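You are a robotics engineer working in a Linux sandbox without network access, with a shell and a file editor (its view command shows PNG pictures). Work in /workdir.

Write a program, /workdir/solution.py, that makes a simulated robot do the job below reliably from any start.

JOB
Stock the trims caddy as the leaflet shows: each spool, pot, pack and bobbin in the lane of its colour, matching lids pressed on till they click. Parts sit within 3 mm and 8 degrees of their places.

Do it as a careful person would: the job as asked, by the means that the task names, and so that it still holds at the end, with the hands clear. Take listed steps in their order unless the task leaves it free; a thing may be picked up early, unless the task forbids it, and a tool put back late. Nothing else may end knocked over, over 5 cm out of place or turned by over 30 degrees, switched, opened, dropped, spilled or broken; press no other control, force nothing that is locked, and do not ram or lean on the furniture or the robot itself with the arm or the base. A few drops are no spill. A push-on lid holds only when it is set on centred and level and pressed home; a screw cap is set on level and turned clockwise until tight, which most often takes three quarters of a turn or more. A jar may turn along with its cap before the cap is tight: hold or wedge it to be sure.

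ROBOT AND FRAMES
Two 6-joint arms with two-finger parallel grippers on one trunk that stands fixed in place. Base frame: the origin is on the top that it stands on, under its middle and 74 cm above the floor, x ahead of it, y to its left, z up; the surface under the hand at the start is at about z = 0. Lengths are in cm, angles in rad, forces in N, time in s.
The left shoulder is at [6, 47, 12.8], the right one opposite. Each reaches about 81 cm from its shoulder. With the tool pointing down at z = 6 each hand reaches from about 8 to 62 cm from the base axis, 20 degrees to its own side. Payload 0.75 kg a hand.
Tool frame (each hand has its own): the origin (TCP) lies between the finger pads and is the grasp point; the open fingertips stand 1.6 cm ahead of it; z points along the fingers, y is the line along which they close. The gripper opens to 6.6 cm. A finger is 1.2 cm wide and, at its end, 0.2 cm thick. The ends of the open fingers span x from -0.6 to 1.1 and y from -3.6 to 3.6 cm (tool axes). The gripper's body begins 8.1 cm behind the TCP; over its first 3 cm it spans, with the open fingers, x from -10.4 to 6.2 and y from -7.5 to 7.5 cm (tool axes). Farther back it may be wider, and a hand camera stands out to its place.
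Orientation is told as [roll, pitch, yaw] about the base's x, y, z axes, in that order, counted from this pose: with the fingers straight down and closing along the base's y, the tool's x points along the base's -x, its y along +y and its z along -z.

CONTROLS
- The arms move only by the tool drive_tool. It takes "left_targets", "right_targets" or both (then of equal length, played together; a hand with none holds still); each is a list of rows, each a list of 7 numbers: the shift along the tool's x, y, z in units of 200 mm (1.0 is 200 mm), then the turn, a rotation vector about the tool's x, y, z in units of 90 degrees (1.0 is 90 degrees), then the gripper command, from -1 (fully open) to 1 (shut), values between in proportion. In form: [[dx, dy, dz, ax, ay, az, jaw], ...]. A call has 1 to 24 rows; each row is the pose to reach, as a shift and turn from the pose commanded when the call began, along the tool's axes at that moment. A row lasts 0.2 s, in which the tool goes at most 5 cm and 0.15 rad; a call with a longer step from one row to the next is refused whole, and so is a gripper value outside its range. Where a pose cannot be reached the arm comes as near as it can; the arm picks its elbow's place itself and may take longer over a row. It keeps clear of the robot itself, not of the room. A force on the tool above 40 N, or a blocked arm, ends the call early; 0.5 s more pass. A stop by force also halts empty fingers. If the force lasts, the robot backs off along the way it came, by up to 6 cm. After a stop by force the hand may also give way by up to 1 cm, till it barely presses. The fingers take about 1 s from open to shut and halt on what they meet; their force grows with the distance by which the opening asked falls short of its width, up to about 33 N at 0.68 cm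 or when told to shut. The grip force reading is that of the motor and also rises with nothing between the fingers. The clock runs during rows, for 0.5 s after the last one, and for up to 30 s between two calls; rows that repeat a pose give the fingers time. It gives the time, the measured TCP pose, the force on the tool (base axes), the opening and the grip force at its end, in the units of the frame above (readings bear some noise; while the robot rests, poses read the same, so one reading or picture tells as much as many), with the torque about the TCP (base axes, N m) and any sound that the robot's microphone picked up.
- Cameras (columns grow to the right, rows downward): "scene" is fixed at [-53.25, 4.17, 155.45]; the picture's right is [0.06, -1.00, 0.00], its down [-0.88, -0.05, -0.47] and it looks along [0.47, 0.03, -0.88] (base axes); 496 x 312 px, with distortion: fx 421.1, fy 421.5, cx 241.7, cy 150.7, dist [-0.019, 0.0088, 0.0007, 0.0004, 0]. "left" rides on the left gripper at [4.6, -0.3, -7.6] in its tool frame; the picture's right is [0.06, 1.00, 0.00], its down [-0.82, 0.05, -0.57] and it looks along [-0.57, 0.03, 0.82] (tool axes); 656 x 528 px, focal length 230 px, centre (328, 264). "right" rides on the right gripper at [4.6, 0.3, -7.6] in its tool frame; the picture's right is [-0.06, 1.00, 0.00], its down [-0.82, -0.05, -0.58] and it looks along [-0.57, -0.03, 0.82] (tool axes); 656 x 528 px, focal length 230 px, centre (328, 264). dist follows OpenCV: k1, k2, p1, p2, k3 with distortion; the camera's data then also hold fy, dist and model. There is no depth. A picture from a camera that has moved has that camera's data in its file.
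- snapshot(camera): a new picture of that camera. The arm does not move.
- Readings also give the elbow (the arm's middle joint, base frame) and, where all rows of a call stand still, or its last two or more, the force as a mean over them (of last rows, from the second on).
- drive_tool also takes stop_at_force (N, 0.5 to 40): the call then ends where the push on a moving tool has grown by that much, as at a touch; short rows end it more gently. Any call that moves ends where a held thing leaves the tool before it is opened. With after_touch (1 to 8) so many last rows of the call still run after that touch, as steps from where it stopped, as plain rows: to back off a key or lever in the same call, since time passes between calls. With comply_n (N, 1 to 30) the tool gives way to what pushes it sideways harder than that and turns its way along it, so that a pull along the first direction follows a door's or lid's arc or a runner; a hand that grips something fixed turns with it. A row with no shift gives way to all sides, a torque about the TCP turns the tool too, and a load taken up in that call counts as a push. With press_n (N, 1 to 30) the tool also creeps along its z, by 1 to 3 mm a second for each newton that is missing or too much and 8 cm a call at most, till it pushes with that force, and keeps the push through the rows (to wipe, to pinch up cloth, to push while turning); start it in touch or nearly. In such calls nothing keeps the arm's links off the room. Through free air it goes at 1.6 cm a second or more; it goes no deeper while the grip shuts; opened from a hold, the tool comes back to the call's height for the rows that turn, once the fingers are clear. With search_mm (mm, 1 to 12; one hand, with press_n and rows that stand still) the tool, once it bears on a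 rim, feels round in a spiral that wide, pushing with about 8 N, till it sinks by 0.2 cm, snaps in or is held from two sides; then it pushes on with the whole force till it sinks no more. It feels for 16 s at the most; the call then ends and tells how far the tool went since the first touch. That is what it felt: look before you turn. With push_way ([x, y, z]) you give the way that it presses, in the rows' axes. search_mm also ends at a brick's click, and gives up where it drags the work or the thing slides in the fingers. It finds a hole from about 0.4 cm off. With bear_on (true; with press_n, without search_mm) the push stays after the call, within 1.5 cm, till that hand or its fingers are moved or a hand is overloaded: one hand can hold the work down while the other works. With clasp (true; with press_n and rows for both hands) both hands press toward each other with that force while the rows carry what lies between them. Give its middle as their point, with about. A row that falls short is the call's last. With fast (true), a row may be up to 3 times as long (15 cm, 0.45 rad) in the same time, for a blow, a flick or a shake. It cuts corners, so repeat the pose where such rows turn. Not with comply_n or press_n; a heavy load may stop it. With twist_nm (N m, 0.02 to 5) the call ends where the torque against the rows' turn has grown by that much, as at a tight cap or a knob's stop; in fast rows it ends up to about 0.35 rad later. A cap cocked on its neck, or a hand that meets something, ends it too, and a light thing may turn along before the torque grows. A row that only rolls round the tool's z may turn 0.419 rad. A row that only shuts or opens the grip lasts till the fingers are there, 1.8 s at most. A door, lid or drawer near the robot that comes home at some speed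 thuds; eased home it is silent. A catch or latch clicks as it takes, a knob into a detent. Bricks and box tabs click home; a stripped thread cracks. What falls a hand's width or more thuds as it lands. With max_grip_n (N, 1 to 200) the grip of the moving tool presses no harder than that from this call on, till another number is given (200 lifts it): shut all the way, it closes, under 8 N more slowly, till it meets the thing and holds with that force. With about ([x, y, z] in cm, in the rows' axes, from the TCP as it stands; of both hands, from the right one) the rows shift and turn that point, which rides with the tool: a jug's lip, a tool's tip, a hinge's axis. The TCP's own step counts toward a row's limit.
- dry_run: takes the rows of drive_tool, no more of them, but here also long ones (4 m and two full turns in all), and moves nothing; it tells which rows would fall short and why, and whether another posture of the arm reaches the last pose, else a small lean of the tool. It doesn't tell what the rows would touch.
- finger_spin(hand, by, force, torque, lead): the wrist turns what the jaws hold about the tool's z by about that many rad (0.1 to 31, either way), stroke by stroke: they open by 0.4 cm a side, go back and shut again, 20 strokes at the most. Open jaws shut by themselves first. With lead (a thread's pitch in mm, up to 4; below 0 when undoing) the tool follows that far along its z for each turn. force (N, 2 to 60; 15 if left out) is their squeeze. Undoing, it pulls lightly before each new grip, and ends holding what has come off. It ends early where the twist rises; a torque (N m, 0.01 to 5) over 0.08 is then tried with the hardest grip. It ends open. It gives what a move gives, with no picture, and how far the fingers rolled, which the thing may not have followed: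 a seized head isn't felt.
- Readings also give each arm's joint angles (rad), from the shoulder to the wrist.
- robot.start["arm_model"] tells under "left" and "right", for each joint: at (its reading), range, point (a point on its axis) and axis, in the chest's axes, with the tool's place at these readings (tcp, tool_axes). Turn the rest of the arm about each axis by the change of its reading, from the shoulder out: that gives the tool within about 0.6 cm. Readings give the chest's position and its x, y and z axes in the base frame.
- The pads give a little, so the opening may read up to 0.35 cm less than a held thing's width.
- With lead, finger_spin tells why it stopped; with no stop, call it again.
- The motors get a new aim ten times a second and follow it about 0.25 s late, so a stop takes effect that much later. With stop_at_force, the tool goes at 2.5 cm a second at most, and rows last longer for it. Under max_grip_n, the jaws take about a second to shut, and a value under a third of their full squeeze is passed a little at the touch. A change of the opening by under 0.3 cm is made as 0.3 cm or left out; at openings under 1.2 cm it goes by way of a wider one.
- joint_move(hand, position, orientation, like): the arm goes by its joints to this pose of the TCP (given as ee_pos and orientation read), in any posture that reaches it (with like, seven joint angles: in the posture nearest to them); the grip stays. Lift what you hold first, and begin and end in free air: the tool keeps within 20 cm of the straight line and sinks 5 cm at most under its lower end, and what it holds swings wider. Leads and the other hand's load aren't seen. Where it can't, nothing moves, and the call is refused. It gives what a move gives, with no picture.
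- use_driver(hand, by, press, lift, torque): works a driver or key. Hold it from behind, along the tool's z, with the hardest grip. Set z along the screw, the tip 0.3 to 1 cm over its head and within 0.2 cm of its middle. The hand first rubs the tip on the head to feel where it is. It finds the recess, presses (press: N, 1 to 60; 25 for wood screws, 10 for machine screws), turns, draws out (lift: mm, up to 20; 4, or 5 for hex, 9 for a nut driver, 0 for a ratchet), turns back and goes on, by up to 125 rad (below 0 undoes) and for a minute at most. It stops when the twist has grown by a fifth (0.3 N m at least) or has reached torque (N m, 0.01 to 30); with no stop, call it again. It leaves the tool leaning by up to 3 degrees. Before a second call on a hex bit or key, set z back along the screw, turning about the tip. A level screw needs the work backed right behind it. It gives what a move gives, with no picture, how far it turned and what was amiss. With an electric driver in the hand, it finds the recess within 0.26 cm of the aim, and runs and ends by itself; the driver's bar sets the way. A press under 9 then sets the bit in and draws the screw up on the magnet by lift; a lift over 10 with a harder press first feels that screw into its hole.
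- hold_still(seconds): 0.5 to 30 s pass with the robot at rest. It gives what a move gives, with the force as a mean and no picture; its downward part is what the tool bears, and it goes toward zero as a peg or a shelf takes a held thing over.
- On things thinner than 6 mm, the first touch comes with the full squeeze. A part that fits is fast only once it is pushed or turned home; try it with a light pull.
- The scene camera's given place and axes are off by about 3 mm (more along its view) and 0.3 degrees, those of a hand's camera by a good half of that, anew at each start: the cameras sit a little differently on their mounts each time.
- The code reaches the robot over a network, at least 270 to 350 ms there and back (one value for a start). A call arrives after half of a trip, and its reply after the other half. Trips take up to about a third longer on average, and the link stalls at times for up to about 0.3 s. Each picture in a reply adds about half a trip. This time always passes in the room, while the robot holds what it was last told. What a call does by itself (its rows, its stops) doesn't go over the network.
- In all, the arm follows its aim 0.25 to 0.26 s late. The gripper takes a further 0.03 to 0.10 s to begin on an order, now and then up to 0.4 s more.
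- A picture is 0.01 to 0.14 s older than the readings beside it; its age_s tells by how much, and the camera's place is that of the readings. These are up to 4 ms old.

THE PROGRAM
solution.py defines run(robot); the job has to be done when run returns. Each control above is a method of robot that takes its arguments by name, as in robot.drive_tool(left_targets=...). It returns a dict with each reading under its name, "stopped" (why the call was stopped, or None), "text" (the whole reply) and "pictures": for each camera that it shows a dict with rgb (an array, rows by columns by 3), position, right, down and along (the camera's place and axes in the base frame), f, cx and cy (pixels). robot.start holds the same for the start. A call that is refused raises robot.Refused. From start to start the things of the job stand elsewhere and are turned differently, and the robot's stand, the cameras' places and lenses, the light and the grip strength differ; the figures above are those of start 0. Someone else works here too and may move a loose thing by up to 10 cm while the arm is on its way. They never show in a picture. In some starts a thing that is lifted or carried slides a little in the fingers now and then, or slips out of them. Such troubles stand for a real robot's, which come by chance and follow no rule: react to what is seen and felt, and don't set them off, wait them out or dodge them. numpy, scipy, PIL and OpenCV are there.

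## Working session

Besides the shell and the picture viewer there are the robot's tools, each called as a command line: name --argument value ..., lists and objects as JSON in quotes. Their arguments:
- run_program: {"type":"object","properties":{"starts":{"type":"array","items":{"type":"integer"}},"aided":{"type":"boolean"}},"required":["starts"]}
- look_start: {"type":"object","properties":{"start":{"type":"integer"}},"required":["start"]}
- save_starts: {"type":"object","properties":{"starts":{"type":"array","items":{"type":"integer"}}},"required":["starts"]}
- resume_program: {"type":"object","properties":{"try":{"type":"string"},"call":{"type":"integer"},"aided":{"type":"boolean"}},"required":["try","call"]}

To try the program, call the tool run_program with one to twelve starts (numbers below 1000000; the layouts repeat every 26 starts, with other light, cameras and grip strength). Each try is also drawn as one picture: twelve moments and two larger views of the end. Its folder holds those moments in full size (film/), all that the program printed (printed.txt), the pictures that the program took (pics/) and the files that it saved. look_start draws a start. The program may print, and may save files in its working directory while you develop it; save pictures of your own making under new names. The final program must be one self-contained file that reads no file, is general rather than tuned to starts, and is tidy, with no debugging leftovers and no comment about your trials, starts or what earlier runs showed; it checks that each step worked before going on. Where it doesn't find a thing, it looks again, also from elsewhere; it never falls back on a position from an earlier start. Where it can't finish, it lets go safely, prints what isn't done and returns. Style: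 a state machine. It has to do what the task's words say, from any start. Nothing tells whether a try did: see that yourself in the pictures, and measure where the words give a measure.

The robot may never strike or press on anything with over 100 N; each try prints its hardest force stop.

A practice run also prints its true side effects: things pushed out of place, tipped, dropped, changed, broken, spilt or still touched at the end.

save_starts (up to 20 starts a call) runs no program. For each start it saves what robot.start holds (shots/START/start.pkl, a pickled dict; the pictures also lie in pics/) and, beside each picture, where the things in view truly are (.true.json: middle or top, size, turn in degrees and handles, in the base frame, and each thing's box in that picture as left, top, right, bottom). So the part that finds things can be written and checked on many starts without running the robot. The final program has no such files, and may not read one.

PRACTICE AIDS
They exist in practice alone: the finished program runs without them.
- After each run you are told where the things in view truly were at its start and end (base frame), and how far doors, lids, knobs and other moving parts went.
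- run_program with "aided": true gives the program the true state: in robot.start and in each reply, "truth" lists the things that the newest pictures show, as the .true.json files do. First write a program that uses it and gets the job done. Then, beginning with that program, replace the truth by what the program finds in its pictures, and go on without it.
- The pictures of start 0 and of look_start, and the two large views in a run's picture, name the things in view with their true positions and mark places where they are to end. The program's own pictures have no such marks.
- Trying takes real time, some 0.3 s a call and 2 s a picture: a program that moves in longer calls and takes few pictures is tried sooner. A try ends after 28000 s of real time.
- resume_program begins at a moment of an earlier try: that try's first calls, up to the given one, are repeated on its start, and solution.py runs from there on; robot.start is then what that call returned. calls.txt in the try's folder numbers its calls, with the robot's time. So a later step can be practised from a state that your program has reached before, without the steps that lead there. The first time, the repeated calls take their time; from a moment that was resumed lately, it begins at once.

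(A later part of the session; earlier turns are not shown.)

```bash
cd /workdir; ls; wc -l src/*.py dev/*.py; cat src/a_geometry.py src/b_view.py
```

```text
dev
pics
runs
shots
solution.py
src
start0
v
   168 src/a_geometry.py
   231 src/b_view.py
   183 src/c_landmarks.py
   119 src/d_shapes.py
   137 src/e_arm.py
   132 src/f_scene.py
   251 src/g_finding.py
   259 src/h_planning.py
   104 src/i_survey.py
   321 src/j_job.py
    24 dev/base0.py
     9 dev/build.py
    16 dev/c1.py
    67 dev/devhook.py
    20 dev/fing.py
    80 dev/fitcaddy.py
    48 dev/kin0.py
    57 dev/kinerr.py
    31 dev/kinfit.py
    88 dev/lib.py
     8 dev/mont.py
    11 dev/plot.py
     7 dev/show.py
    34 dev/t_cal.py
    30 dev/t_dims.py
    12 dev/t_f.py
    16 dev/t_find.py
    31 dev/t_fing.py
    22 dev/t_plan.py
     8 dev/t_stairs.py
    56 dev/x0.py
    88 dev/x1.py
    23 dev/x2.py
    30 dev/x3.py
  2721 total
"""Stock the trims caddy in the leaflet's order: bobbins, pots, lids, packs, spools.

Lengths are in cm and angles in rad. A pose is a 4 x 4 matrix; most helpers also take stacks of them.
"""
import copy
from dataclasses import dataclass
from functools import cached_property
from itertools import product

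import cv2
import numpy as np
from scipy.ndimage import distance_transform_edt, gaussian_filter1d, label, map_coordinates
from scipy.optimize import least_squares
from scipy.spatial.transform import Rotation

cv2.setNumThreads(1)


# ---------------------------------------------------------------- geometry

UP = np.array([0.0, 0.0, 1.0])
DOWNWARD = np.diag([-1.0, 1.0, -1.0])


def unit(v):
    return v / (np.linalg.norm(v, axis=-1, keepdims=True) + 1e-12)


def turn(axis, angle):
    """Rotation matrices about the x (0), y (1) or z (2) axis."""
    i, j = (axis + 1) % 3, (axis + 2) % 3
    R = np.zeros(np.shape(angle) + (3, 3))
    R[..., axis, axis] = 1
    R[..., i, i] = R[..., j, j] = np.cos(angle)
    R[..., j, i] = np.sin(angle)
    R[..., i, j] = -np.sin(angle)
    return R


def rotation(vector):
    vector = np.array(vector, float)
    return Rotation.from_rotvec(vector.reshape(-1, 3)).as_matrix().reshape(vector.shape + (3,))


def frame(R=np.eye(3), p=(0, 0, 0)):
    T = np.zeros(np.broadcast_shapes(np.shape(R)[:-2], np.shape(p)[:-1]) + (4, 4))
    T[..., :3, :3], T[..., :3, 3], T[..., 3, 3] = R, p, 1
    return T


def shift(x=0.0, y=0.0, z=0.0):
    return frame(p=(x, y, z))


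def invert(T):
    Rt = np.swapaxes(T[..., :3, :3], -1, -2)
    return frame(Rt, -(Rt @ T[..., :3, 3:])[..., 0])


def carry(T, points):
    return points @ np.swapaxes(T[..., :3, :3], -1, -2) + T[..., None, :3, 3]


def nudge(step):
    """The pose made of a shift and a rotation vector."""
    step = np.asarray(step, float)
    return frame(rotation(step[..., 3:]), step[..., :3])


def step_between(A, B):
    """The shift and rotation vector that lead from A to B, in the axes of A."""
    D = invert(A) @ B
    spin = Rotation.from_matrix(D[..., :3, :3].reshape(-1, 3, 3)).as_rotvec()
    return np.concatenate([D[..., :3, 3], spin.reshape(D.shape[:-2] + (3,))], -1)


def covariance(pose, about, sigmas):
    """The covariance, in a pose's own axes, of independent shifts and turns along the axes of another frame."""
    D = invert(pose) @ about
    R = D[:3, :3]
    J = np.block([[R, np.cross(D[:3, 3], R.T).T], [np.zeros((3, 3)), R]])
    return J @ np.diag(np.square(sigmas)) @ J.T


def distance(A, B):
    return np.linalg.norm(A[..., :3, 3] - B[..., :3, 3], axis=-1)


def heading(T):
    return np.arctan2(T[..., 1, 0], T[..., 0, 0])


def slant(T):
    """The angle between a pose's z axis and the vertical."""
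    return np.arccos(np.clip(T[..., 2, 2], -1, 1))


def aim(yaw, lean=0.0, roll=0.0):
    """A tool orientation whose fingers lean from straight down toward the given heading."""
    return turn(2, yaw) @ turn(1, -np.asarray(lean)) @ DOWNWARD @ turn(2, roll)


def grid(*axes):
    return np.stack(np.meshgrid(*axes, indexing="ij"), -1).reshape(-1, len(axes))


def span(low, high, step):
    return np.linspace(low, high, int(np.ceil(abs(high - low) / step - 1e-9)) + 1)


def cells(low, high, step):
    bounds = span(low, high, step)
    return (bounds[1:] + bounds[:-1]) / 2


def ramp(values, low, high):
    return np.clip((values - low) / (high - low), 0, 1)


# ---------------------------------------------------------------- arm kinematics

SHOULDERS = {"left": np.array([6, 47, 12.8]), "right": np.array([6, -47, 12.8])}
UPPER_ARM = np.array([5.955, 0, 30.0])
FOREARM, HAND = 30.0, 19.97
WRIST_TO_TOOL = np.array([[0, 0, 1.0], [0, 1, 0], [-1, 0, 0]])


def arm_chain(shoulder, q):
    """Elbow, wrist and tool pose for the six joint angles."""
    upper = turn(2, q[..., 0]) @ turn(1, q[..., 1])
    elbow = shoulder + upper @ UPPER_ARM
    fore = upper @ turn(1, q[..., 2] - np.pi / 2)
    wrist = elbow + FOREARM * fore[..., 0]
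    hand = fore @ turn(0, q[..., 3]) @ turn(1, q[..., 4]) @ turn(0, q[..., 5])
    return elbow, wrist, frame(hand @ WRIST_TO_TOOL, wrist + HAND * hand[..., 0])


def arm_joints(shoulder, T):
    """Joint angles for a tool pose; NaN where it is out of reach."""
    wrist = T[..., :3, 3] - HAND * T[..., :3, 2] - shoulder
    radius, height = np.hypot(wrist[..., 0], wrist[..., 1]), wrist[..., 2]
    far, upper = np.hypot(radius, height), np.linalg.norm(UPPER_ARM)
    cosine = (upper ** 2 + far ** 2 - FOREARM ** 2) / (2 * upper * far)
    rise = np.arctan2(radius, height) - np.arccos(np.where(abs(cosine) <= 1, cosine, np.nan))
    waist = np.arctan2(wrist[..., 1], wrist[..., 0])
    lift = rise - np.arctan2(UPPER_ARM[0], UPPER_ARM[2])
    dip = np.arctan2(radius - upper * np.sin(rise), height - upper * np.cos(rise))
    fore = turn(2, waist) @ turn(1, dip - np.pi / 2)
    M = np.swapaxes(fore, -1, -2) @ T[..., :3, :3] @ WRIST_TO_TOOL.T
    return np.stack([waist, lift, dip - lift, np.arctan2(M[..., 1, 0], -M[..., 2, 0]),
                     np.arccos(np.clip(M[..., 0, 0], -1, 1)), np.arctan2(M[..., 0, 1], M[..., 0, 2])], -1)


class Calibration:
    """How an arm's true tool pose differs from its readings: joint, base and tool offsets."""

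    SPREAD = np.r_[0.012, 0.015, 0.02, 0.035, 0.04, 0.04, [0.5] * 3, [0.004] * 3, [0.25] * 3, [0.005] * 3]

    def __init__(self, side, offsets=np.zeros(18)):
        self.offsets = offsets
        self.base = shift(*SHOULDERS[side]) @ nudge(offsets[6:12])
        self.tip = nudge(offsets[12:])

    def pose(self, q):
        return self.base @ arm_chain(np.zeros(3), q + self.offsets[:6])[2] @ self.tip

    def joints(self, T):
        return arm_joints(np.zeros(3), invert(self.base) @ T @ invert(self.tip)) - self.offsets[:6]


# ---------------------------------------------------------------- pictures and edge fitting

GREY, BLACK, PINK, GREEN, WOOD, HIDDEN = range(6)
TABLE_LEVEL = 140.0
FINGER_TIP, FINGER_MIDDLE = 1.65, 0.29
# Points on a finger are given as x, distance outside the pad, z. The outline is what the hand camera sees.
FINGER_OUTLINE = np.array([[-1.11, 0.25, -1.0], [-0.18, 0.0, 1.67], [0.77, 0.0, 1.67], [0.77, 0.3, 1.67],
                           [1.33, 1.41, -1.0]])
FINGER_HULLS = (np.vstack([FINGER_OUTLINE, [[1.75, 2.2, -3.0], [-2.15, 0.5, -4.0], [-2.4, 0.4, -5.5], [0, 0.2, -8.1]]]),
                np.array([[2.4, 0.9, -4.0], [2.4, 2.5, -4.0], [2.6, 2.6, -4.8], [2.8, 2.7, -7.0], [0, 0.2, -8.1],
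                          [-2.15, 0.5, -4.0]]))


def on_finger(points, gap, sign):
    return (points + (0, gap / 2, 0)) * (1, sign, 1)


def table_colour(pictures):
    """The mean colour of the bright, nearly neutral surfaces, which are mostly the table."""
    pixels = np.vstack([cv2.blur(rgb[:200], (5, 5))[::6, ::6].reshape(-1, 3) for rgb in pictures]) + 1.0
    level = pixels.mean(1)
    chroma = -np.diff(np.log(pixels), axis=1)
    bright = level > np.percentile(level, 55)
    cast = np.median(chroma[bright], 0)
    for radius in (0.15, 0.1, 0.06, 0.06):
        tint = np.linalg.norm(chroma - cast, axis=1)
        near = tint <= max(radius, np.percentile(tint[bright], 10))
        cast = np.median(chroma[near & bright], 0)
    return np.median(pixels[near & (level > 0.5 * np.median(level[bright]))], 0)


def classify(rgb):
    soft = cv2.GaussianBlur(rgb.astype(np.float32), (0, 0), 1.0)
    logs = np.log(soft + 10)
    red, yellow = logs[..., 0] - logs[..., 1], logs[..., 1] - logs[..., 2]
    level = soft.mean(2) / TABLE_LEVEL
    kinds = np.where(level < 0.52, BLACK, GREY).astype(np.uint8)
    kinds[(red < -0.085) & (level > 0.3)] = GREEN
    kinds[(red > 0.19) & (level > 0.17)] = PINK
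    kinds[(yellow > 0.17) & (red > 0.08) & (yellow > 0.55 * red) & (level > 0.17)] = WOOD
    return kinds


def vividness(rgb):
    """High for the pink of the parts, lower for the mauve of the cloth, zero for grey."""
    return np.log(cv2.GaussianBlur(rgb.astype(np.float32), (0, 0), 1.2) + 10) @ np.float32([1, -0.1, -0.9])


class View:
    """A white-balanced picture from a hand camera, with the joint angles at which it was taken."""

    def __init__(self, arm, picture):
        self.arm, self.q, self.gap = arm, arm.q.copy(), arm.gap
        self.focal, self.centre = picture["f"], np.array([picture["cx"], picture["cy"]]) - 0.5
        self.rgb = np.clip(picture["rgb"] * (TABLE_LEVEL / arm.table_colour) + 0.5, 0, 255).astype(np.uint8)
        self.kinds = classify(self.rgb)
        self.size = np.array(self.kinds.shape[::-1])
        self.clear = np.zeros(self.kinds.shape, np.uint8)
        self.clear[3:-35, 3:-3] = 1
        self.locate()

    def locate(self):
        self.tool = self.arm.calibration.pose(self.q)
        self.pose = self.tool @ self.arm.mount
        self.eye = self.pose[:3, 3]

    def project(self, points):
        local = (points - self.eye) @ self.pose[:3, :3]
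        depth = local[..., 2]
        return local[..., :2] / np.maximum(depth, 0.3)[..., None] * self.focal + self.centre, depth

    def rays(self, pixels):
        local = np.concatenate([(pixels - self.centre) / self.focal, np.ones(pixels.shape[:-1] + (1,))], -1)
        return local @ self.pose[:3, :3].T

    def read(self, image, pixels, outside=0):
        at = np.rint(pixels).astype(int)
        inside = ((at >= 0) & (at < self.size)).all(-1)
        at = np.where(inside[..., None], at, 0)
        return np.where(inside, image[at[..., 1], at[..., 0]], outside)

    def blank(self, mask, points, margin=2):
        """Clear a mask where the convex body with these corner points shows."""
        pixels, depth = self.project(points)
        if (depth > 0.3).sum() > 2:
            hull = cv2.convexHull(np.rint(np.clip(pixels[depth > 0.3], -8000, 8000)).astype(np.int32))
            cv2.fillConvexPoly(mask, hull, 0)
            cv2.polylines(mask, [hull], True, 0, 2 * margin + 1)

    def mask(self, bodies=(), margin=3):
        """Where neither the fingers nor the given bodies hide the scene."""
        mask = self.clear.copy()
        for sign in (-1, 1):
            for hull in FINGER_HULLS:
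                self.blank(mask, carry(self.tool, on_finger(hull, self.gap, sign)), margin)
        for body in bodies:
            self.blank(mask, body.skin())
        return mask


@dataclass
class Fit:
    pose: np.ndarray
    information: np.ndarray
    support: float
    count: int


def edge_offsets(view, pixels, normals, reach, channel):
    """How far along each normal the likeliest edge lies, and how clear it is (0 to 1)."""
    steps = np.arange(-np.ceil(reach) - 2, np.ceil(reach) + 2.01, 0.5)
    spots = pixels[:, None] + steps[:, None] * normals[:, None]
    across = (normals[:, ::-1] * (1, -1))[:, None]
    profile = sum(cv2.remap(view.rgb, (spots + k * across).astype(np.float32), None, cv2.INTER_CUBIC,
                            borderMode=cv2.BORDER_REPLICATE).astype(np.float32) for k in (-1, 0, 1)) / 3
    slope = 2 * gaussian_filter1d(profile, 1.2, axis=1, order=1)
    strength = np.sqrt((slope ** 2).mean(2)) if channel is None else np.maximum(-slope @ np.float32(channel), 0)
    knee = 2.0 + 0.03 * profile.mean(2)
    clarity = (strength ** 2 / (strength ** 2 + knee ** 2))[:, 1:-1]
    before, here, after = strength[:, :-2], strength[:, 1:-1], strength[:, 2:]
    peak = (here > before) & (here >= after) & (abs(steps[1:-1]) <= reach)
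    offsets = steps[1:-1] + 0.25 * (after - before) / np.maximum(2 * here - before - after, 1e-6)
    merit = np.where(peak, clarity * here ** 0.3 * np.exp(-(steps[1:-1] / reach) ** 2), 0)
    best = np.arange(len(pixels)), merit.argmax(1)
    return np.where(peak[best], offsets[best], 0), np.where(peak[best], clarity[best], 0)


def fit_outline(outline, views, masks, pose, spread, reaches, channel=None, slack=0.0, anchor=None):
    """Move a model until its edges lie on those in the views.

    outline(eye) gives edge points and tangents in the model's frame; seen from the eye, the model lies to
    the left of each tangent. spread is the uncertainty of the anchor pose, slack that of each view's place.
    """
    anchor = pose if anchor is None else anchor
    prior = np.diag(np.asarray(spread, float) ** -2) if np.ndim(spread) == 1 else np.linalg.inv(spread)
    drifts = np.zeros((len(views), 2))
    size = 6 + drifts.size
    for reach in reaches:
        rows, offsets, clarities = [np.zeros((0, size))], [[]], [[]]
        for index, (view, mask) in enumerate(zip(views, masks)):
            points, tangents = outline(carry(invert(pose), view.eye[None])[0])
            to_camera = invert(view.pose) @ pose
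            pixels, depth = view.project(carry(pose, points))
            scale = view.focal / np.maximum(depth, 0.3)
            pixels += drifts[index] * scale[:, None]
            seen = (depth > 1.5) & (view.read(mask, pixels) > 0)
            if not seen.any():
                continue
            points, pixels, scale = points[seen], pixels[seen], scale[seen, None]
            slopes = (pixels - view.centre) / view.focal
            along = tangents[seen] @ to_camera[:3, :3].T
            normals = unit(along[:, :2] - slopes * along[:, 2:])[:, ::-1] * (-1, 1)
            offset, clarity = edge_offsets(view, pixels, normals, reach, channel)
            clarity *= view.read(mask, pixels + offset[:, None] * normals)
            pull = np.c_[normals, -(normals * slopes).sum(1)] * scale @ to_camera[:3, :3]
            row = np.zeros((len(points), size))
            row[:, :3], row[:, 3:6] = pull, np.cross(points, pull)
            row[:, 6 + 2 * index:8 + 2 * index] = normals * scale
            rows.append(row), offsets.append(offset), clarities.append(clarity)
        rows, offsets, clarities = np.vstack(rows), np.concatenate(offsets), np.concatenate(clarities)
        stiffness = np.eye(size) / max(slack, 1e-4) ** 2
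        stiffness[:6, :6] = prior
        back = stiffness @ np.r_[step_between(pose, anchor), -drifts.ravel()]
        step = np.zeros(size)
        for width in (0.6 * reach, 0.35 * reach, 0.25 * reach):
            weights = clarities / (1 + ((offsets - rows @ step) / max(width, 0.45)) ** 2) ** 2
            normal = rows.T @ (rows * weights[:, None]) / max(1.0, 0.3 * reach) ** 2
            step = np.linalg.solve(normal + stiffness, rows.T @ (weights * offsets) / max(1.0, 0.3 * reach) ** 2 + back)
        pose = pose @ nudge(step[:6])
        drifts += step[6:].reshape(-1, 2)
    hits = clarities * np.exp(-((offsets - rows @ step) / 1.0) ** 2)
    return Fit(pose, normal[:6, :6], hits.sum() / max(len(hits), 1), len(hits))


def segment(start, end, step, trim=0.0):
    """Edge points and tangents along a straight line."""
    start, end = np.asarray(start, float), np.asarray(end, float)
    length = np.linalg.norm(end - start)
    tangent = (end - start) / length
    places = span(trim, length - trim, step)[:, None]
    return np.c_[start + places * tangent, np.tile(tangent, (len(places), 1))]


def rectangle(x, y, z, half_x, half_y, step):
    corners = np.array([[1, -1, 0], [1, 1, 0], [-1, 1, 0], [-1, -1, 0]]) * (half_x, half_y, 0) + (x, y, z)
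    return np.vstack([segment(corners[k - 1], corners[k], step, 0.25) for k in range(4)])


def circle(x, y, z, radius, count):
    angles = (np.arange(count) + 0.5) * 2 * np.pi / count
    cos, sin, one = np.cos(angles), np.sin(angles), np.ones(count)
    return np.c_[x + radius * cos, y + radius * sin, z * one, -sin, cos, 0 * one]


def reverse(edges):
    return edges * (1, 1, 1, -1, -1, -1)


def box_corners(low, high):
    return grid(*zip(low, high)).astype(float)


def fit_mount(views):
    """The camera's true place on the hand, from where the finger ends show in views with one opening."""
    view = copy.copy(views[0])
    view.rgb = np.mean([other.rgb for other in views], 0).astype(np.uint8)
    edges = []
    for sign in (-1, 1):
        corners = on_finger(FINGER_OUTLINE, view.gap, sign)
        lines = np.vstack([segment(corners[k], corners[k + 1], 0.1, 0.15) for k in (0, 1, 3)])
        edges.append(lines if sign < 0 else reverse(lines))
    edges = np.vstack(edges)
    fit = fit_outline(lambda eye: (edges[:, :3], edges[:, 3:]), [view], [view.clear], view.tool,
                      [0.2, 0.15, 0.2, 0.002, 0.002, 0.002], (14, 10, 7, 5, 3, 2, 2), (-0.33, -0.33, -0.33))
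    return invert(fit.pose) @ view.pose if fit.support > 0.4 else view.arm.mount


def climb(score, poses, spread, rounds=10, crowd=120, settle=None):
    """Improve poses by scoring ever narrower random crowds around the best ones so far."""
    random = np.random.default_rng(0)
    poses = poses.reshape(-1, 4, 4)
    for k in range(rounds):
        steps = random.standard_normal((crowd, 6)) * spread * 0.1 ** (k / rounds)
        fresh = poses[np.arange(crowd) % len(poses)] @ nudge(steps)
        fresh[-1] = poses[0] @ nudge(step_between(poses[0], poses).mean(0)) if k else poses[0]
        poses = np.concatenate([poses, settle(fresh) if settle else fresh])
        scores = score(poses)
        poses = poses[np.argsort(-scores)[:6]]
    return poses[0], scores.max()
```

```bash
cd /workdir; cat src/c_landmarks.py src/d_shapes.py
```

```text
# ---------------------------------------------------------------- the caddy and the boards

COLOURS = ("black", "pink", "white")
LANES = {"black": -8.28, "pink": 0.0, "white": 8.28}
COLOUR_KINDS = {"black": BLACK, "pink": PINK, "white": GREY}
CADDY_HALF, CADDY_TOP, LANE_HALF = np.array([12.5, 10.5]), 1.8, np.array([3.44, 10.2])
PIN_Y, PIN_HEIGHT, PIN_RADIUS = -8.4, 1.6, 0.26
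PEG_Y, PEG_HEIGHT, PEG_RADIUS = 7.6, 4.0, 0.35
RING_Y, RING_HEIGHT, RING_INNER, RING_OUTER = 0.8, 1.1, 2.08, 2.47
SLOT_Y, SLOT_HEIGHT, SLOT_INNER, SLOT_OUTER = -4.65, 1.38, np.array([2.71, 0.9]), np.array([3.1, 1.28])
BOARD_HALF, BOARD_TOP = np.array([13.5, 11.0]), 0.8


class Landmark:
    """A flat thing of known look that lies level on the table. Its frame is at the middle of its top."""

    height = channel = turns = edges = swatches = None

    def __init__(self):
        self.pose = None

    def outline(self, eye):
        return self.edges[:, :3], self.edges[:, 3:]

    def lay(self, x, y, yaw):
        return frame(turn(2, yaw), np.stack(np.broadcast_arrays(x, y, self.height), -1))

    def likeness(self, views, masks, poses, thinning=1):
        """How well the colours in the views suit each pose."""
        points, kinds, weights = (values[::thinning] for values in self.swatches)
        stakes = 0.4 * np.maximum(weights, 0) * (kinds != WOOD)
        total = np.zeros(len(poses))
        for view, mask in zip(views, masks):
            visible = np.where(mask > 0, view.kinds, HIDDEN)
            for k in range(0, len(poses), 1000):
                seen = view.read(visible, view.project(carry(poses[k:k + 1000], points))[0], HIDDEN)
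                total[k:k + 1000] += (seen == kinds) @ weights - (seen != HIDDEN) @ stakes
        return total

    def search(self, views, masks, xs, ys):
        """The level pose within the given ranges that suits the views best."""
        poses = self.lay(*grid(span(*xs, 2.0), span(*ys, 2.0), np.arange(0, self.turns, 0.26)).T)
        best = poses[np.argsort(-self.likeness(views, masks, poses, 7))[:12]]
        return climb(lambda T: self.likeness(views, masks, T), best, np.array([1.5, 1.5, 0, 0, 0, 0.15]), 7, 60)[0]

    def sight(self, view, mask, pose, doubt):
        """Fit it in one view, from a pose that may be off by about doubt cm."""
        spread = doubt * np.array([1, 1, 0.6, 0.03, 0.03, 0.04])
        start = pose
        if doubt > 0.3:
            def score(poses):
                return self.likeness([view], [mask], poses) - 2 * ((step_between(pose, poses) / spread) ** 2).sum(1)
            start = climb(score, pose, spread, 12, 80)[0]
        return fit_outline(self.outline, [view], [mask], start, spread, (6, 4, 3, 2, 2), self.channel, anchor=pose)


class Board(Landmark):
    height, channel, turns = BOARD_TOP, (-1.7, 1.7, 0.0), np.pi
    edges = rectangle(0, 0, 0, *BOARD_HALF, 0.5)

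    def __init__(self):
        super().__init__()
        inside = np.vstack([rectangle(0, 0, 0, *(BOARD_HALF - inset), 1.3)[:, :3] for inset in (0.2, 0.8, 2.0, 5.0)])
        outside = np.vstack([rectangle(0, 0, 0, *(BOARD_HALF + out), 1.3)[:, :3] for out in (0.2, 0.8, 2.0)])
        self.swatches = (np.vstack([inside, outside]), np.full(len(inside) + len(outside), GREEN),
                         np.r_[np.ones(len(inside)), np.full(len(outside), -0.8)])


class Caddy(Landmark):
    height, channel, turns = CADDY_TOP, (0.15, 1.1, -1.25), 2 * np.pi

    def __init__(self):
        super().__init__()
        edges, wood = [rectangle(0, 0, 0, *CADDY_HALF, 0.5)], [rectangle(0, 0, 0, *(CADDY_HALF - 0.2), 1.2)]
        patches = []
        for colour, x in LANES.items():
            edges += [reverse(rectangle(x, 0, 0, *LANE_HALF, 0.5)),
                      circle(x, RING_Y, RING_HEIGHT, RING_OUTER, 36),
                      reverse(circle(x, RING_Y, RING_HEIGHT, RING_INNER, 36)),
                      rectangle(x, SLOT_Y, SLOT_HEIGHT, *SLOT_OUTER, 0.5),
                      reverse(rectangle(x, SLOT_Y, SLOT_HEIGHT, *SLOT_INNER, 0.5))]
            wood += [circle(x, RING_Y, RING_HEIGHT, (RING_INNER + RING_OUTER) / 2, 20),
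                     rectangle(x, SLOT_Y, SLOT_HEIGHT, *(SLOT_INNER + SLOT_OUTER) / 2, 0.9),
                     rectangle(x, 0, 0, LANE_HALF[0] + 0.35, LANE_HALF[1] + 0.15, 1.2)]
            lane = grid(x + span(-3.1, 3.1, 1.3), np.r_[span(-9.8, -7, 1.4), -2.5, span(4, 9.8, 1.5)], [0])
            patches.append((lane, COLOUR_KINDS[colour], 0.4 if colour == "white" else 1.0))
            if colour != "white":
                patches.append((grid(x + span(-3, 3, 1.2), [-14, -12, 12, 14], [0]), COLOUR_KINDS[colour], -1.0))
        patches += [(np.vstack(wood)[:, :3], WOOD, 1.5),
                    (rectangle(0, 0, -1, *(CADDY_HALF + 1.2), 1.5)[:, :3], WOOD, -1.0)]
        self.edges = np.vstack(edges)
        self.swatches = (np.vstack([points for points, _, _ in patches]),
                         np.concatenate([np.full(len(points), kind) for points, kind, _ in patches]),
                         np.concatenate([np.full(len(points), weight) for points, _, weight in patches]))

    def lane(self, colour):
        return carry(self.pose, box_corners((*-LANE_HALF, 0), (*LANE_HALF, 0)) + (LANES[colour], 0, 0))

    def outline(self, eye):
        """Its edges between wood and paint, less those behind the walls of the rings and slots."""
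        points = self.edges[:, :3]
        rise = (eye - points) / np.maximum(eye[2] - points[:, 2:], 0.1)
        hidden = np.zeros(len(points), bool)
        for z in (0.4, 0.8, RING_HEIGHT, SLOT_HEIGHT):
            x, y = (points + rise * (z - points[:, 2:]))[:, :2].T
            x = abs(x - np.clip(np.rint(x / LANES["white"]), -1, 1) * LANES["white"])
            wall = (x < SLOT_OUTER[0] + 0.15) & (abs(y - SLOT_Y) < SLOT_OUTER[1] + 0.15)
            wall |= (np.hypot(x, y - RING_Y) < RING_OUTER + 0.15) & (z <= RING_HEIGHT)
            hidden |= wall & (points[:, 2] < z - 0.1)
        return points[~hidden], self.edges[~hidden, 3:]


class Leaflet(Landmark):
    """The white sheet that leans at the back. Its frame is at the middle of its foot, with x pointing behind it."""

    height, lean = 0.0, 0.47

    def likeness(self, views, masks, poses, thinning=1):
        """How much lighter the views are just inside its border than just outside."""
        foot, side = span(-20, 20, 1.5), span(1, 16, 1.5)
        inside = np.vstack([grid([0], foot, [0.4]), grid([0], [-20.6, 20.6], side)]) @ turn(1, self.lean).T
        outside = np.vstack([grid([-0.8], foot, [0]), grid([0], [-21.8, 21.8], side) @ turn(1, self.lean).T])
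        total = np.zeros(len(poses))
        for view, mask in zip(views, masks):
            level = np.where((mask > 0) & (view.kinds == GREY), cv2.blur(view.rgb[..., 1], (3, 3)), np.nan)
            paper, around = (view.read(level, view.project(carry(poses, points[::thinning]))[0], np.nan)
                             for points in (inside, outside))
            total += np.nansum(np.clip(paper / around - 1.05, -0.1, 0.2), 1)
        return total

    def search(self, views, masks, xs, ys):
        poses = self.lay(*grid(span(*xs, 0.7), span(*ys, 2.0), span(-0.15, 0.15, 0.05)).T)
        best = poses[np.argsort(-self.likeness(views, masks, poses, 2))[:12]]
        return climb(lambda T: self.likeness(views, masks, T), best, np.array([0.7, 2, 0, 0, 0, 0.03]), 8, 80)[0]


@dataclass
class Sighting:
    arm: object
    q: np.ndarray
    landmark: Landmark
    relative: np.ndarray
    weight: np.ndarray

    @classmethod
    def of(cls, view, landmark, fit):
        seen = np.linalg.inv(fit.information / 2 + 1e-3 * np.eye(6))
        spread = seen + np.diag(np.array([0.05, 0.05, 0.05, 0.002, 0.002, 0.002]) ** 2)
        return cls(view.arm, view.q, landmark, invert(view.pose) @ fit.pose, np.linalg.cholesky(np.linalg.inv(spread)))


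def calibrate(sightings):
    """Find the arms' offsets and the landmarks' poses that explain all sightings best."""
    arms = list({s.arm: None for s in sightings})
    landmarks = list({s.landmark: None for s in sightings})
    groups = [[s for s in sightings if s.arm is arm] for arm in arms]

    def unpack(x):
        offsets = x[:18 * len(arms)].reshape(-1, 18) * Calibration.SPREAD
        places = x[18 * len(arms):].reshape(-1, 3)
        return ([Calibration(arm.side, values) for arm, values in zip(arms, offsets)],
                {mark: mark.lay(*place) for mark, place in zip(landmarks, places)})

    def residuals(x):
        calibrations, poses = unpack(x)
        errors = [x[:18 * len(arms)]]
        for arm, calibration, group in zip(arms, calibrations, groups):
            cameras = calibration.pose(np.array([s.q for s in group])) @ arm.mount
            steps = step_between(cameras @ np.array([s.relative for s in group]),
                                 np.array([poses[s.landmark] for s in group]))
            scaled = np.einsum("ni,nij->nj", steps, np.array([s.weight for s in group]))
            errors.append((scaled / (1 + (scaled ** 2).sum(1, keepdims=True) / 12) ** 0.35).ravel())
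        return np.concatenate(errors)

    start = np.concatenate([arm.calibration.offsets / Calibration.SPREAD for arm in arms]
                           + [[*mark.pose[:2, 3], heading(mark.pose)] for mark in landmarks])
    calibrations, poses = unpack(least_squares(residuals, start, max_nfev=25, ftol=1e-4).x)
    for arm, calibration in zip(arms, calibrations):
        arm.calibration = calibration
    for mark, pose in poses.items():
        mark.pose = pose


# ---------------------------------------------------------------- the shapes of things

class Block:
    """A box, centred on its frame."""

    def __init__(self, *half):
        self.half = np.array(half, float)
        self.corners = box_corners(-self.half, self.half)
        pairs = [(a, b) for a in self.corners for b in self.corners if (a < b).sum() == 1 and (a <= b).all()]
        self.skin = np.vstack([segment(a, b, max(0.5, self.half.max() / 6))[:, :3] for a, b in pairs])
        self.edges = np.vstack([segment(a, b, max(0.17, self.half.max() / 20), 0.15 * self.half.min())
                                for a, b in pairs])

    @cached_property
    def facets(self):
        """Small patches that tile its surface: middle, normal and area of each."""
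        patches = []
        for axis, sign in product(range(3), (-1, 1)):
            cuts = [cells(-half, half, 0.55) for half in self.half]
            cuts[axis] = [sign * self.half[axis]]
            points = grid(*cuts)
            area = 4 * self.half.prod() / self.half[axis] / len(points)
            patches.append(np.c_[points, np.tile([*sign * np.eye(3)[axis], area], (len(points), 1))])
        return np.vstack(patches)

    def distance(self, points):
        beyond = abs(points) - self.half
        return np.linalg.norm(np.maximum(beyond, 0), axis=-1) + np.minimum(beyond.max(-1), 0)

    def outline(self, eye):
        points = self.edges[:, :3]
        facing = (abs(points) > self.half - 1e-6) & (np.sign(points) * (eye - points) > 0)
        return points[facing.any(1)], self.edges[facing.any(1), 3:]


class Round:
    """A stack of cylinders (radius, bottom, top) about its frame's z axis, with the rims (radius, z) that show."""

    def __init__(self, sections, rims=()):
        self.sections = np.array(sections, float)
        radius, height = self.sections[:, 0].max(), self.sections[:, 2].max()
        self.half = np.array([radius, radius, height])
        self.corners = np.vstack([circle(0, 0, z, radius, 16)[:, :3] for z in (-height, height)])
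        self.skin = np.vstack([circle(0, 0, z, radius, 20)[:, :3] for z in span(-height, height, 0.7)])
        self.edges = np.vstack([np.zeros((0, 6))] + [circle(0, 0, z, r, int(16 + 22 * r)) for r, z in rims])

    @cached_property
    def facets(self):
        radius, _, height = self.half
        area = np.pi * radius * (2 * radius + 4 * height) / 190
        ends, sides = round(np.pi * radius ** 2 / area), round(4 * np.pi * radius * height / area)
        order = np.arange(ends + sides) + 0.5
        spokes = turn(2, order * np.pi * (3 - 5 ** 0.5))[:, :, 0]
        disc = spokes[:ends] * radius * np.sqrt(order[:ends, None] / ends)
        wall = spokes[:sides] * radius + UP * height * (2 * order[:sides, None] / sides - 1)
        points = np.vstack([disc + height * UP, disc - height * UP, wall])
        normals = np.vstack([np.tile(UP, (ends, 1)), np.tile(-UP, (ends, 1)), spokes[:sides]])
        return np.c_[points, normals, np.full(len(points), area)]

    def distance(self, points):
        out, up = np.hypot(points[..., 0], points[..., 1]) - self.half[0], abs(points[..., 2]) - self.half[2]
        return np.hypot(np.maximum(out, 0), np.maximum(up, 0)) + np.minimum(np.maximum(out, up), 0)

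    def outline(self, eye):
        edges, away = [self.edges], np.hypot(*eye[:2])
        for radius, bottom, top in self.sections:
            if top - bottom > 0.7 and away > radius:
                for angle in np.arctan2(eye[1], eye[0]) + np.arccos(radius / away) * np.array([-1, 1]):
                    x, y = radius * np.cos(angle), radius * np.sin(angle)
                    edges.append(segment((x, y, bottom), (x, y, top), 0.22, 0.2))
        edges = np.vstack(edges)
        points, rays = edges[:, :3], eye - edges[:, :3]
        nearest = -(points * rays)[:, :2].sum(1) / ((rays[:, :2] ** 2).sum(1) + 1e-9)
        climb_rate = np.where(abs(rays[:, 2]) < 1e-6, 1e-6, rays[:, 2])
        hidden = np.zeros(len(edges), bool)
        for radius, bottom, top in self.sections:
            enter, leave = np.sort([(z - points[:, 2]) / climb_rate for z in (bottom + 0.003, top - 0.003)], 0)
            closest = points + rays * np.clip(nearest, np.maximum(enter, 0), leave)[:, None]
            hidden |= (leave > 0) & (np.hypot(closest[:, 0], closest[:, 1]) < radius - 0.003)
        return points[~hidden], edges[~hidden, 3:]


def rod(radius, length):
    return Round([(radius, -length / 2, length / 2)])


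SHAPES = {
    "bobbin": Round([(1.345, -0.5, 0.5)], [(1.345, 0.5), (1.345, -0.45), (0.32, 0.5), (0.32, -0.5)]),
    "pot": Round([(2.0, -1.65, 1.0), (1.8, 1.0, 1.65)], [(2.0, -1.62), (2.0, 1.0), (1.8, 1.65), (1.59, 1.65)]),
    "lid": Round([(2.052, -0.52, 0.37), (1.965, 0.37, 0.52)], [(2.052, -0.52), (2.052, 0.37), (1.965, 0.52)]),
    "pack": Block(2.6, 0.79, 2.09),
    "spool": Round([(1.79, -2.9, -2.75), (1.72, -2.75, 2.75), (1.79, 2.75, 2.9)],
                   [(1.79, 2.9), (1.79, -2.82), (0.405, 2.9), (0.405, -2.9)]),
}


@dataclass(eq=False)
class Body:
    shape: object
    pose: np.ndarray

    def distance(self, points):
        return self.shape.distance((points - self.pose[:3, 3]) @ self.pose[:3, :3])

    def skin(self):
        return carry(self.pose, self.shape.skin)


def standing(shape, base):
    return Body(shape, base @ shift(z=shape.half[2]))


def link(start, end, radius):
    along = unit(end - start)
    across = unit(np.cross(along, (0.1, 1, 0.01)))
    axes = np.c_[across, np.cross(along, across), along]
    return Body(rod(radius, np.linalg.norm(end - start) + radius), frame(axes, (start + end) / 2))
```

```bash
cd /workdir; cat src/e_arm.py src/f_scene.py
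```

```text
# ---------------------------------------------------------------- driving an arm

OPEN = 6.6
# Half the play that friction leaves between each joint and its command.
PLAY = np.array([2.3, 13.0, 6.5, 3.0, 3.5, 4.0]) / 1000
# The hand behind the fingers, as opposite corners of boxes in the tool frame: rail, bracket, camera and motor.
HAND_BOXES = np.array([[[-2.3, -7.5, -10.5], [2.3, 7.5, -8.1]], [[-10.8, -2.1, -13.0], [-3.5, 2.1, -9.6]],
                       [[3.2, -2.5, -11.2], [6.2, 2.5, -7.9]], [[-3.3, -3.3, -17.0], [3.3, 3.3, -12.0]]])


class Setback(Exception):
    """A step did not work out."""


class Arm:
    def __init__(self, robot, side):
        self.robot, self.side, self.shoulder = robot, side, SHOULDERS[side]
        self.calibration = Calibration(side)
        self.opening, self.adrift, self.snapped = OPEN, True, False
        self.note(robot.start)
        self.command, self.sag = self.q, np.zeros(6)
        picture = robot.start["pictures"][side]
        axes = Rotation.from_matrix(np.array([picture[k] for k in ("right", "down", "along")]).T).as_matrix()
        self.mount = invert(self.pose) @ frame(axes, picture["position"])
        self.table_colour = table_colour([picture["rgb"]])

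    def note(self, reply):
        turned = Rotation.from_euler("xyz", reply[self.side + "_orientation"]).as_matrix()
        self.q = arm_joints(self.shoulder, frame(turned @ DOWNWARD, reply[self.side + "_ee_pos"]))
        self.gap = reply[self.side + "_finger_gap"]
        self.force = np.array(reply[self.side + "_wrist_force"])
        self.snapped |= any(sound in str(reply.get("heard")) for sound in ("snap", "click"))

    @property
    def pose(self):
        return self.calibration.pose(self.q)

    @property
    def holding(self):
        return self.opening == 0 and self.gap > 0.5

    def joint_points(self, q):
        """The bend in the upper arm, the elbow and the wrist."""
        elbow, wrist, _ = arm_chain(self.shoulder, q)
        bend = elbow - (turn(2, q[..., 0]) @ turn(1, q[..., 1]))[..., 0] * UPPER_ARM[0]
        return bend, elbow, wrist

    def links(self):
        bend, elbow, wrist = self.joint_points(self.q)
        fingers = [[-2.4, -6, -8], [3.1, 6, FINGER_TIP]]
        boxes = [Body(Block(*(high - low) / 2), self.pose @ shift(*(high + low) / 2))
                 for low, high in np.vstack([HAND_BOXES, [fingers]])]
        return [link(self.shoulder, bend, 4.0), link(bend, wrist, 4.5)] + boxes

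    def picture(self):
        return self.robot.snapshot(camera=self.side)["pictures"][self.side]

    def play(self, path, **options):
        """Run through joint angles, a row each. A stop is a setback, unless the options ask for contact."""
        before = self.q
        way = path[-1] - (path[-3] if len(path) > 2 else self.command)
        for k in range(0, len(path), 24):
            chunk = np.asarray(path[k:k + 24])
            steps = step_between(arm_chain(self.shoulder, self.command)[2], arm_chain(self.shoulder, chunk)[2])
            rows = np.c_[steps[:, :3] / 20, steps[:, 3:] / (np.pi / 2), np.full(len(steps), 1 - 2 * self.opening / OPEN)]
            reply = self.robot.drive_tool(**{self.side + "_targets": rows.tolist()}, **options)
            self.note(reply)
            if reply["stopped"] or "press_n" in options:
                self.command, self.adrift = self.q, True
                if options:
                    return
                raise Setback(reply["stopped"].split(";")[0])
            self.command = chunk[-1]
        trail, moved = self.q - self.command, self.q - before
        trust = np.where(moved * way > 0, np.clip(abs(moved) / 0.004, 0, 0.6) + np.clip(abs(moved) / 0.2, 0, 0.4), 0)
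        self.sag = self.sag + trust * (trail + np.sign(moved) * PLAY - self.sag)
        self.sag = np.clip(self.sag, trail - PLAY - 0.002, trail + PLAY + 0.002)

    def anchor(self):
        """Make the commanded pose known exactly, by sending the arm to where it is."""
        T = arm_chain(self.shoulder, self.q)[2]
        self.command, self.adrift = self.q, False
        angles = Rotation.from_matrix(T[:3, :3] @ DOWNWARD).as_euler("xyz")
        self.note(self.robot.joint_move(hand=self.side, position=T[:3, 3].tolist(), orientation=angles.tolist()))

    def follow(self, corners, speed=3.0, **options):
        """Glide through a list of joint angles at up to speed cm a row, easing in and out."""
        corners = np.vstack([self.command, corners])
        dense = np.vstack([corners[:1]] + [np.linspace(a, b, 21)[1:] for a, b in zip(corners, corners[1:])])
        poses = arm_chain(self.shoulder, dense)[2]
        steps = step_between(poses[:-1], poses[1:])
        efforts = np.max([np.linalg.norm(steps[:, :3], axis=1) / speed,
                          np.linalg.norm(steps[:, 3:], axis=1) / min(0.125, 0.06 * speed),
                          abs(np.diff(dense, axis=0)).max(1) / 0.14], 0)
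        progress = np.r_[0, np.cumsum(efforts + 1e-9)]
        count = int(np.ceil(progress[-1])) + (2 if progress[-1] > 1 else 0)
        paces = np.minimum(1, 0.4 * np.minimum(np.arange(count) + 1, count - np.arange(count)))
        while paces.sum() < progress[-1]:
            paces = np.insert(paces, len(paces) // 2, 1)
        marks = np.cumsum(paces) * progress[-1] / paces.sum()
        self.play(np.array([np.interp(marks, progress, joint) for joint in dense.T]).T, **options)

    def line(self, start, end):
        """Joint angles along the straight way between two tool poses."""
        step = step_between(start, end)
        count = int(max(np.linalg.norm(step[:3]) / 1.5, np.linalg.norm(step[3:]) / 0.1)) + 1
        path = self.calibration.joints(start @ nudge(np.linspace(0, 1, count + 1)[1:, None] * step))
        if not np.isfinite(path).all():
            raise Setback("a pose is out of reach")
        return path

    def lead(self, goal, start):
        """The command that brings the joints from start to goal in spite of their friction."""
        way = goal - start
        return goal - np.where(abs(way) > 0.0007, self.sag - np.sign(way) * PLAY, self.q - self.command)

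    def slide(self, target, speed=1.5, **options):
        """Move the tool along a straight line."""
        path = self.line(self.pose, target)
        self.follow([self.lead(q, before) for q, before in zip(path, np.vstack([self.q, path]))], speed, **options)

    def settle(self, target, within=0.08, tries=4):
        """Close the gap that friction leaves between the tool and its target."""
        for _ in range(tries):
            if distance(self.pose, target) < within:
                break
            self.slide(target, 0.3)

    def grip(self, opening):
        self.opening = opening
        self.play([self.command])

    def press(self, force, **options):
        """Push straight down."""
        self.play([self.command] * 5, press_n=force, push_way=(-self.pose[2, :3]).tolist(), **options)


# ---------------------------------------------------------------- what is known of the table

KINDS = ("bobbin", "pot", "lid", "pack", "spool")
# For each kind: its place along the lane, its middle's height over the caddy and how deep its foot goes in.
SEATS = {"bobbin": (PIN_Y, 0.5, PIN_HEIGHT), "pot": (RING_Y, 1.65, RING_HEIGHT), "lid": (RING_Y, 3.05, 0.77),
         "pack": (SLOT_Y, 2.09, SLOT_HEIGHT), "spool": (PEG_Y, 2.9, PEG_HEIGHT)}
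FITTINGS = ((PIN_Y, rod(PIN_RADIUS, PIN_HEIGHT)), (RING_Y, rod(RING_OUTER, RING_HEIGHT)),
            (SLOT_Y, Block(*SLOT_OUTER, SLOT_HEIGHT / 2)), (PEG_Y, rod(PEG_RADIUS, PEG_HEIGHT)))
TRAY, BOARD, SHEET = Block(*CADDY_HALF, CADDY_TOP / 2), Block(*BOARD_HALF, BOARD_TOP / 2), Block(1.0, 21.0, 14.9)
STAND = [standing(rod(4.8, 10), shift()), standing(rod(3.0, 50), shift())] + [
    standing(shape, shift(*shoulder[:2])) for shoulder in SHOULDERS.values() for shape in (rod(11, 2.5), rod(6.8, 17))]
TABLE_XS, TABLE_HALF_WIDTH, WALL_BEHIND_LEAFLET = (3, 63), 69.5, 19


class Part(Body):
    """One of the things to stock. Its pose is None while it is not known where it is."""

    def __init__(self, kind, colour):
        super().__init__(SHAPES[kind], None)
        self.kind, self.colour, self.name = kind, colour, f"{colour} {kind}"
        self.seat, self.depth = shift(LANES[colour], *SEATS[kind][:2]), SEATS[kind][2]
        self.seated, self.last_seen = False, None
        self.setbacks = self.searches = self.transfers = 0
        self.failed_grasps = []

    def lose(self):
        self.pose, self.last_seen, self.seated, self.searches = None, self.pose[:3, 3], False, 0


class Heap:
    """The cloth: a mound that rises from the patch of table that looks mauve from every side."""

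    shape = None

    def __init__(self, views):
        xs, ys, zs = span(0, 70, 1), span(-80, 80, 1), span(0, 14, 1)
        points = grid(xs, ys, [0.5])
        mauve, seen = np.zeros(len(points)), np.zeros(len(points))
        for view in views:
            dull = np.uint8((view.kinds == PINK) & (vividness(view.rgb) < 0.21))
            dull = cv2.morphologyEx(cv2.medianBlur(dull, 7), cv2.MORPH_CLOSE, np.ones((9, 9), np.uint8))
            pixels, depth = view.project(points)
            telling = (view.read(view.mask() & (dull | (view.kinds != BLACK)), pixels) > 0) & (depth > 3)
            seen += telling
            mauve += telling & (view.read(dull, pixels) > 0)
        patch = ((mauve >= 2) & (mauve > 0.8 * seen)).reshape(len(xs), len(ys))
        pieces = label(patch)[0]
        patch &= np.bincount(pieces.ravel())[pieces] > 70
        full = patch[..., None] & (zs <= np.minimum(0.8 * distance_transform_edt(patch), 7)[..., None])
        self.origin = np.array([xs[0], ys[0], 0])
        self.cells = grid(xs, ys, zs)[full.ravel()] if full.any() else np.array([[0, 0, -50.0]])
        self.field = distance_transform_edt(~full) - 0.3 if full.any() else np.full(full.shape, 10.0)

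    def skin(self):
        return self.cells

    def distance(self, points):
        places = np.moveaxis(np.atleast_2d(points - self.origin), -1, 0)
        return map_coordinates(self.field, places, order=1, cval=10)


class Scene:
    def __init__(self, robot):
        self.arms = [Arm(robot, side) for side in ("right", "left")]
        self.parts = [Part(kind, colour) for kind in KINDS for colour in COLOURS]
        self.caddy, self.boards, self.leaflet, self.cloth = Caddy(), [], Leaflet(), None

    def look(self, arm):
        view = View(arm, arm.picture())
        for body in STAND + arm.links()[:1] + self.other(arm).links():
            view.blank(view.clear, body.skin())
        return view

    def other(self, arm):
        return self.arms[1 - self.arms.index(arm)]

    def part(self, kind, colour):
        return next(part for part in self.parts if (part.kind, part.colour) == (kind, colour))

    def known(self, *left_out):
        return [part for part in self.parts if part.pose is not None and part not in left_out]

    def sides(self):
        """The table's right and left edge; close ones until the leaflet at its middle has been seen."""
        if self.leaflet.pose is None:
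            return np.array([-58.0, 58.0])
        return self.leaflet.pose[1, 3] + TABLE_HALF_WIDTH * np.array([-1, 1])

    def sheet(self):
        if self.leaflet.pose is None:
            return []
        return [standing(SHEET, self.leaflet.pose @ frame(turn(1, Leaflet.lean)) @ shift(SHEET.half[0]))]

    def slabs(self):
        marks = [(self.caddy, TRAY)] + [(board, BOARD) for board in self.boards]
        return [Body(shape, mark.pose @ shift(z=-shape.half[2])) for mark, shape in marks if mark.pose is not None]

    def obstacles(self, arm, *left_out):
        walls = [Body(Block(80, 5, 60), shift(30, y + 5 * np.sign(y), 50)) for y in self.sides()]
        bodies = STAND + walls + self.slabs() + self.sheet() + self.known(*left_out) + self.other(arm).links()
        if self.caddy.pose is not None:
            bodies += [standing(shape, self.caddy.pose @ shift(x, y)) for x in LANES.values() for y, shape in FITTINGS]
        if self.leaflet.pose is not None:
            bodies += [self.cloth, standing(Block(9.7, 21, 0.2), self.leaflet.pose @ shift(9.7)),
                       Body(Block(5, 80, 60), self.leaflet.pose @ shift(WALL_BEHIND_LEAFLET + 5, 0, 50))]
        return bodies

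    def floor(self, points):
        """The height of the surface under each point."""
        height = np.zeros(points.shape[:-1])
        for slab in self.slabs():
            inside = (abs((points - slab.pose[:3, 3]) @ slab.pose[:3, :2]) < slab.shape.half[:2]).all(-1)
            height = np.maximum(height, inside * 2 * slab.shape.half[2])
        return height

    def gap_under(self, shape, poses):
        points = carry(poses, shape.corners)
        return (points[..., 2] - self.floor(points)).min(-1)

    def rest(self, shape, poses):
        """The poses, let down on to the surface under them."""
        return frame(p=-self.gap_under(shape, poses)[..., None] * UP) @ poses

    def move_caddy(self, pose):
        """Take note of where the caddy now stands, with what it holds."""
        level = self.caddy.lay(*pose[:2, 3], heading(pose))
        for part in self.known():
            if part.seated:
                part.pose = level @ invert(self.caddy.pose) @ part.pose
        self.caddy.pose = level
```

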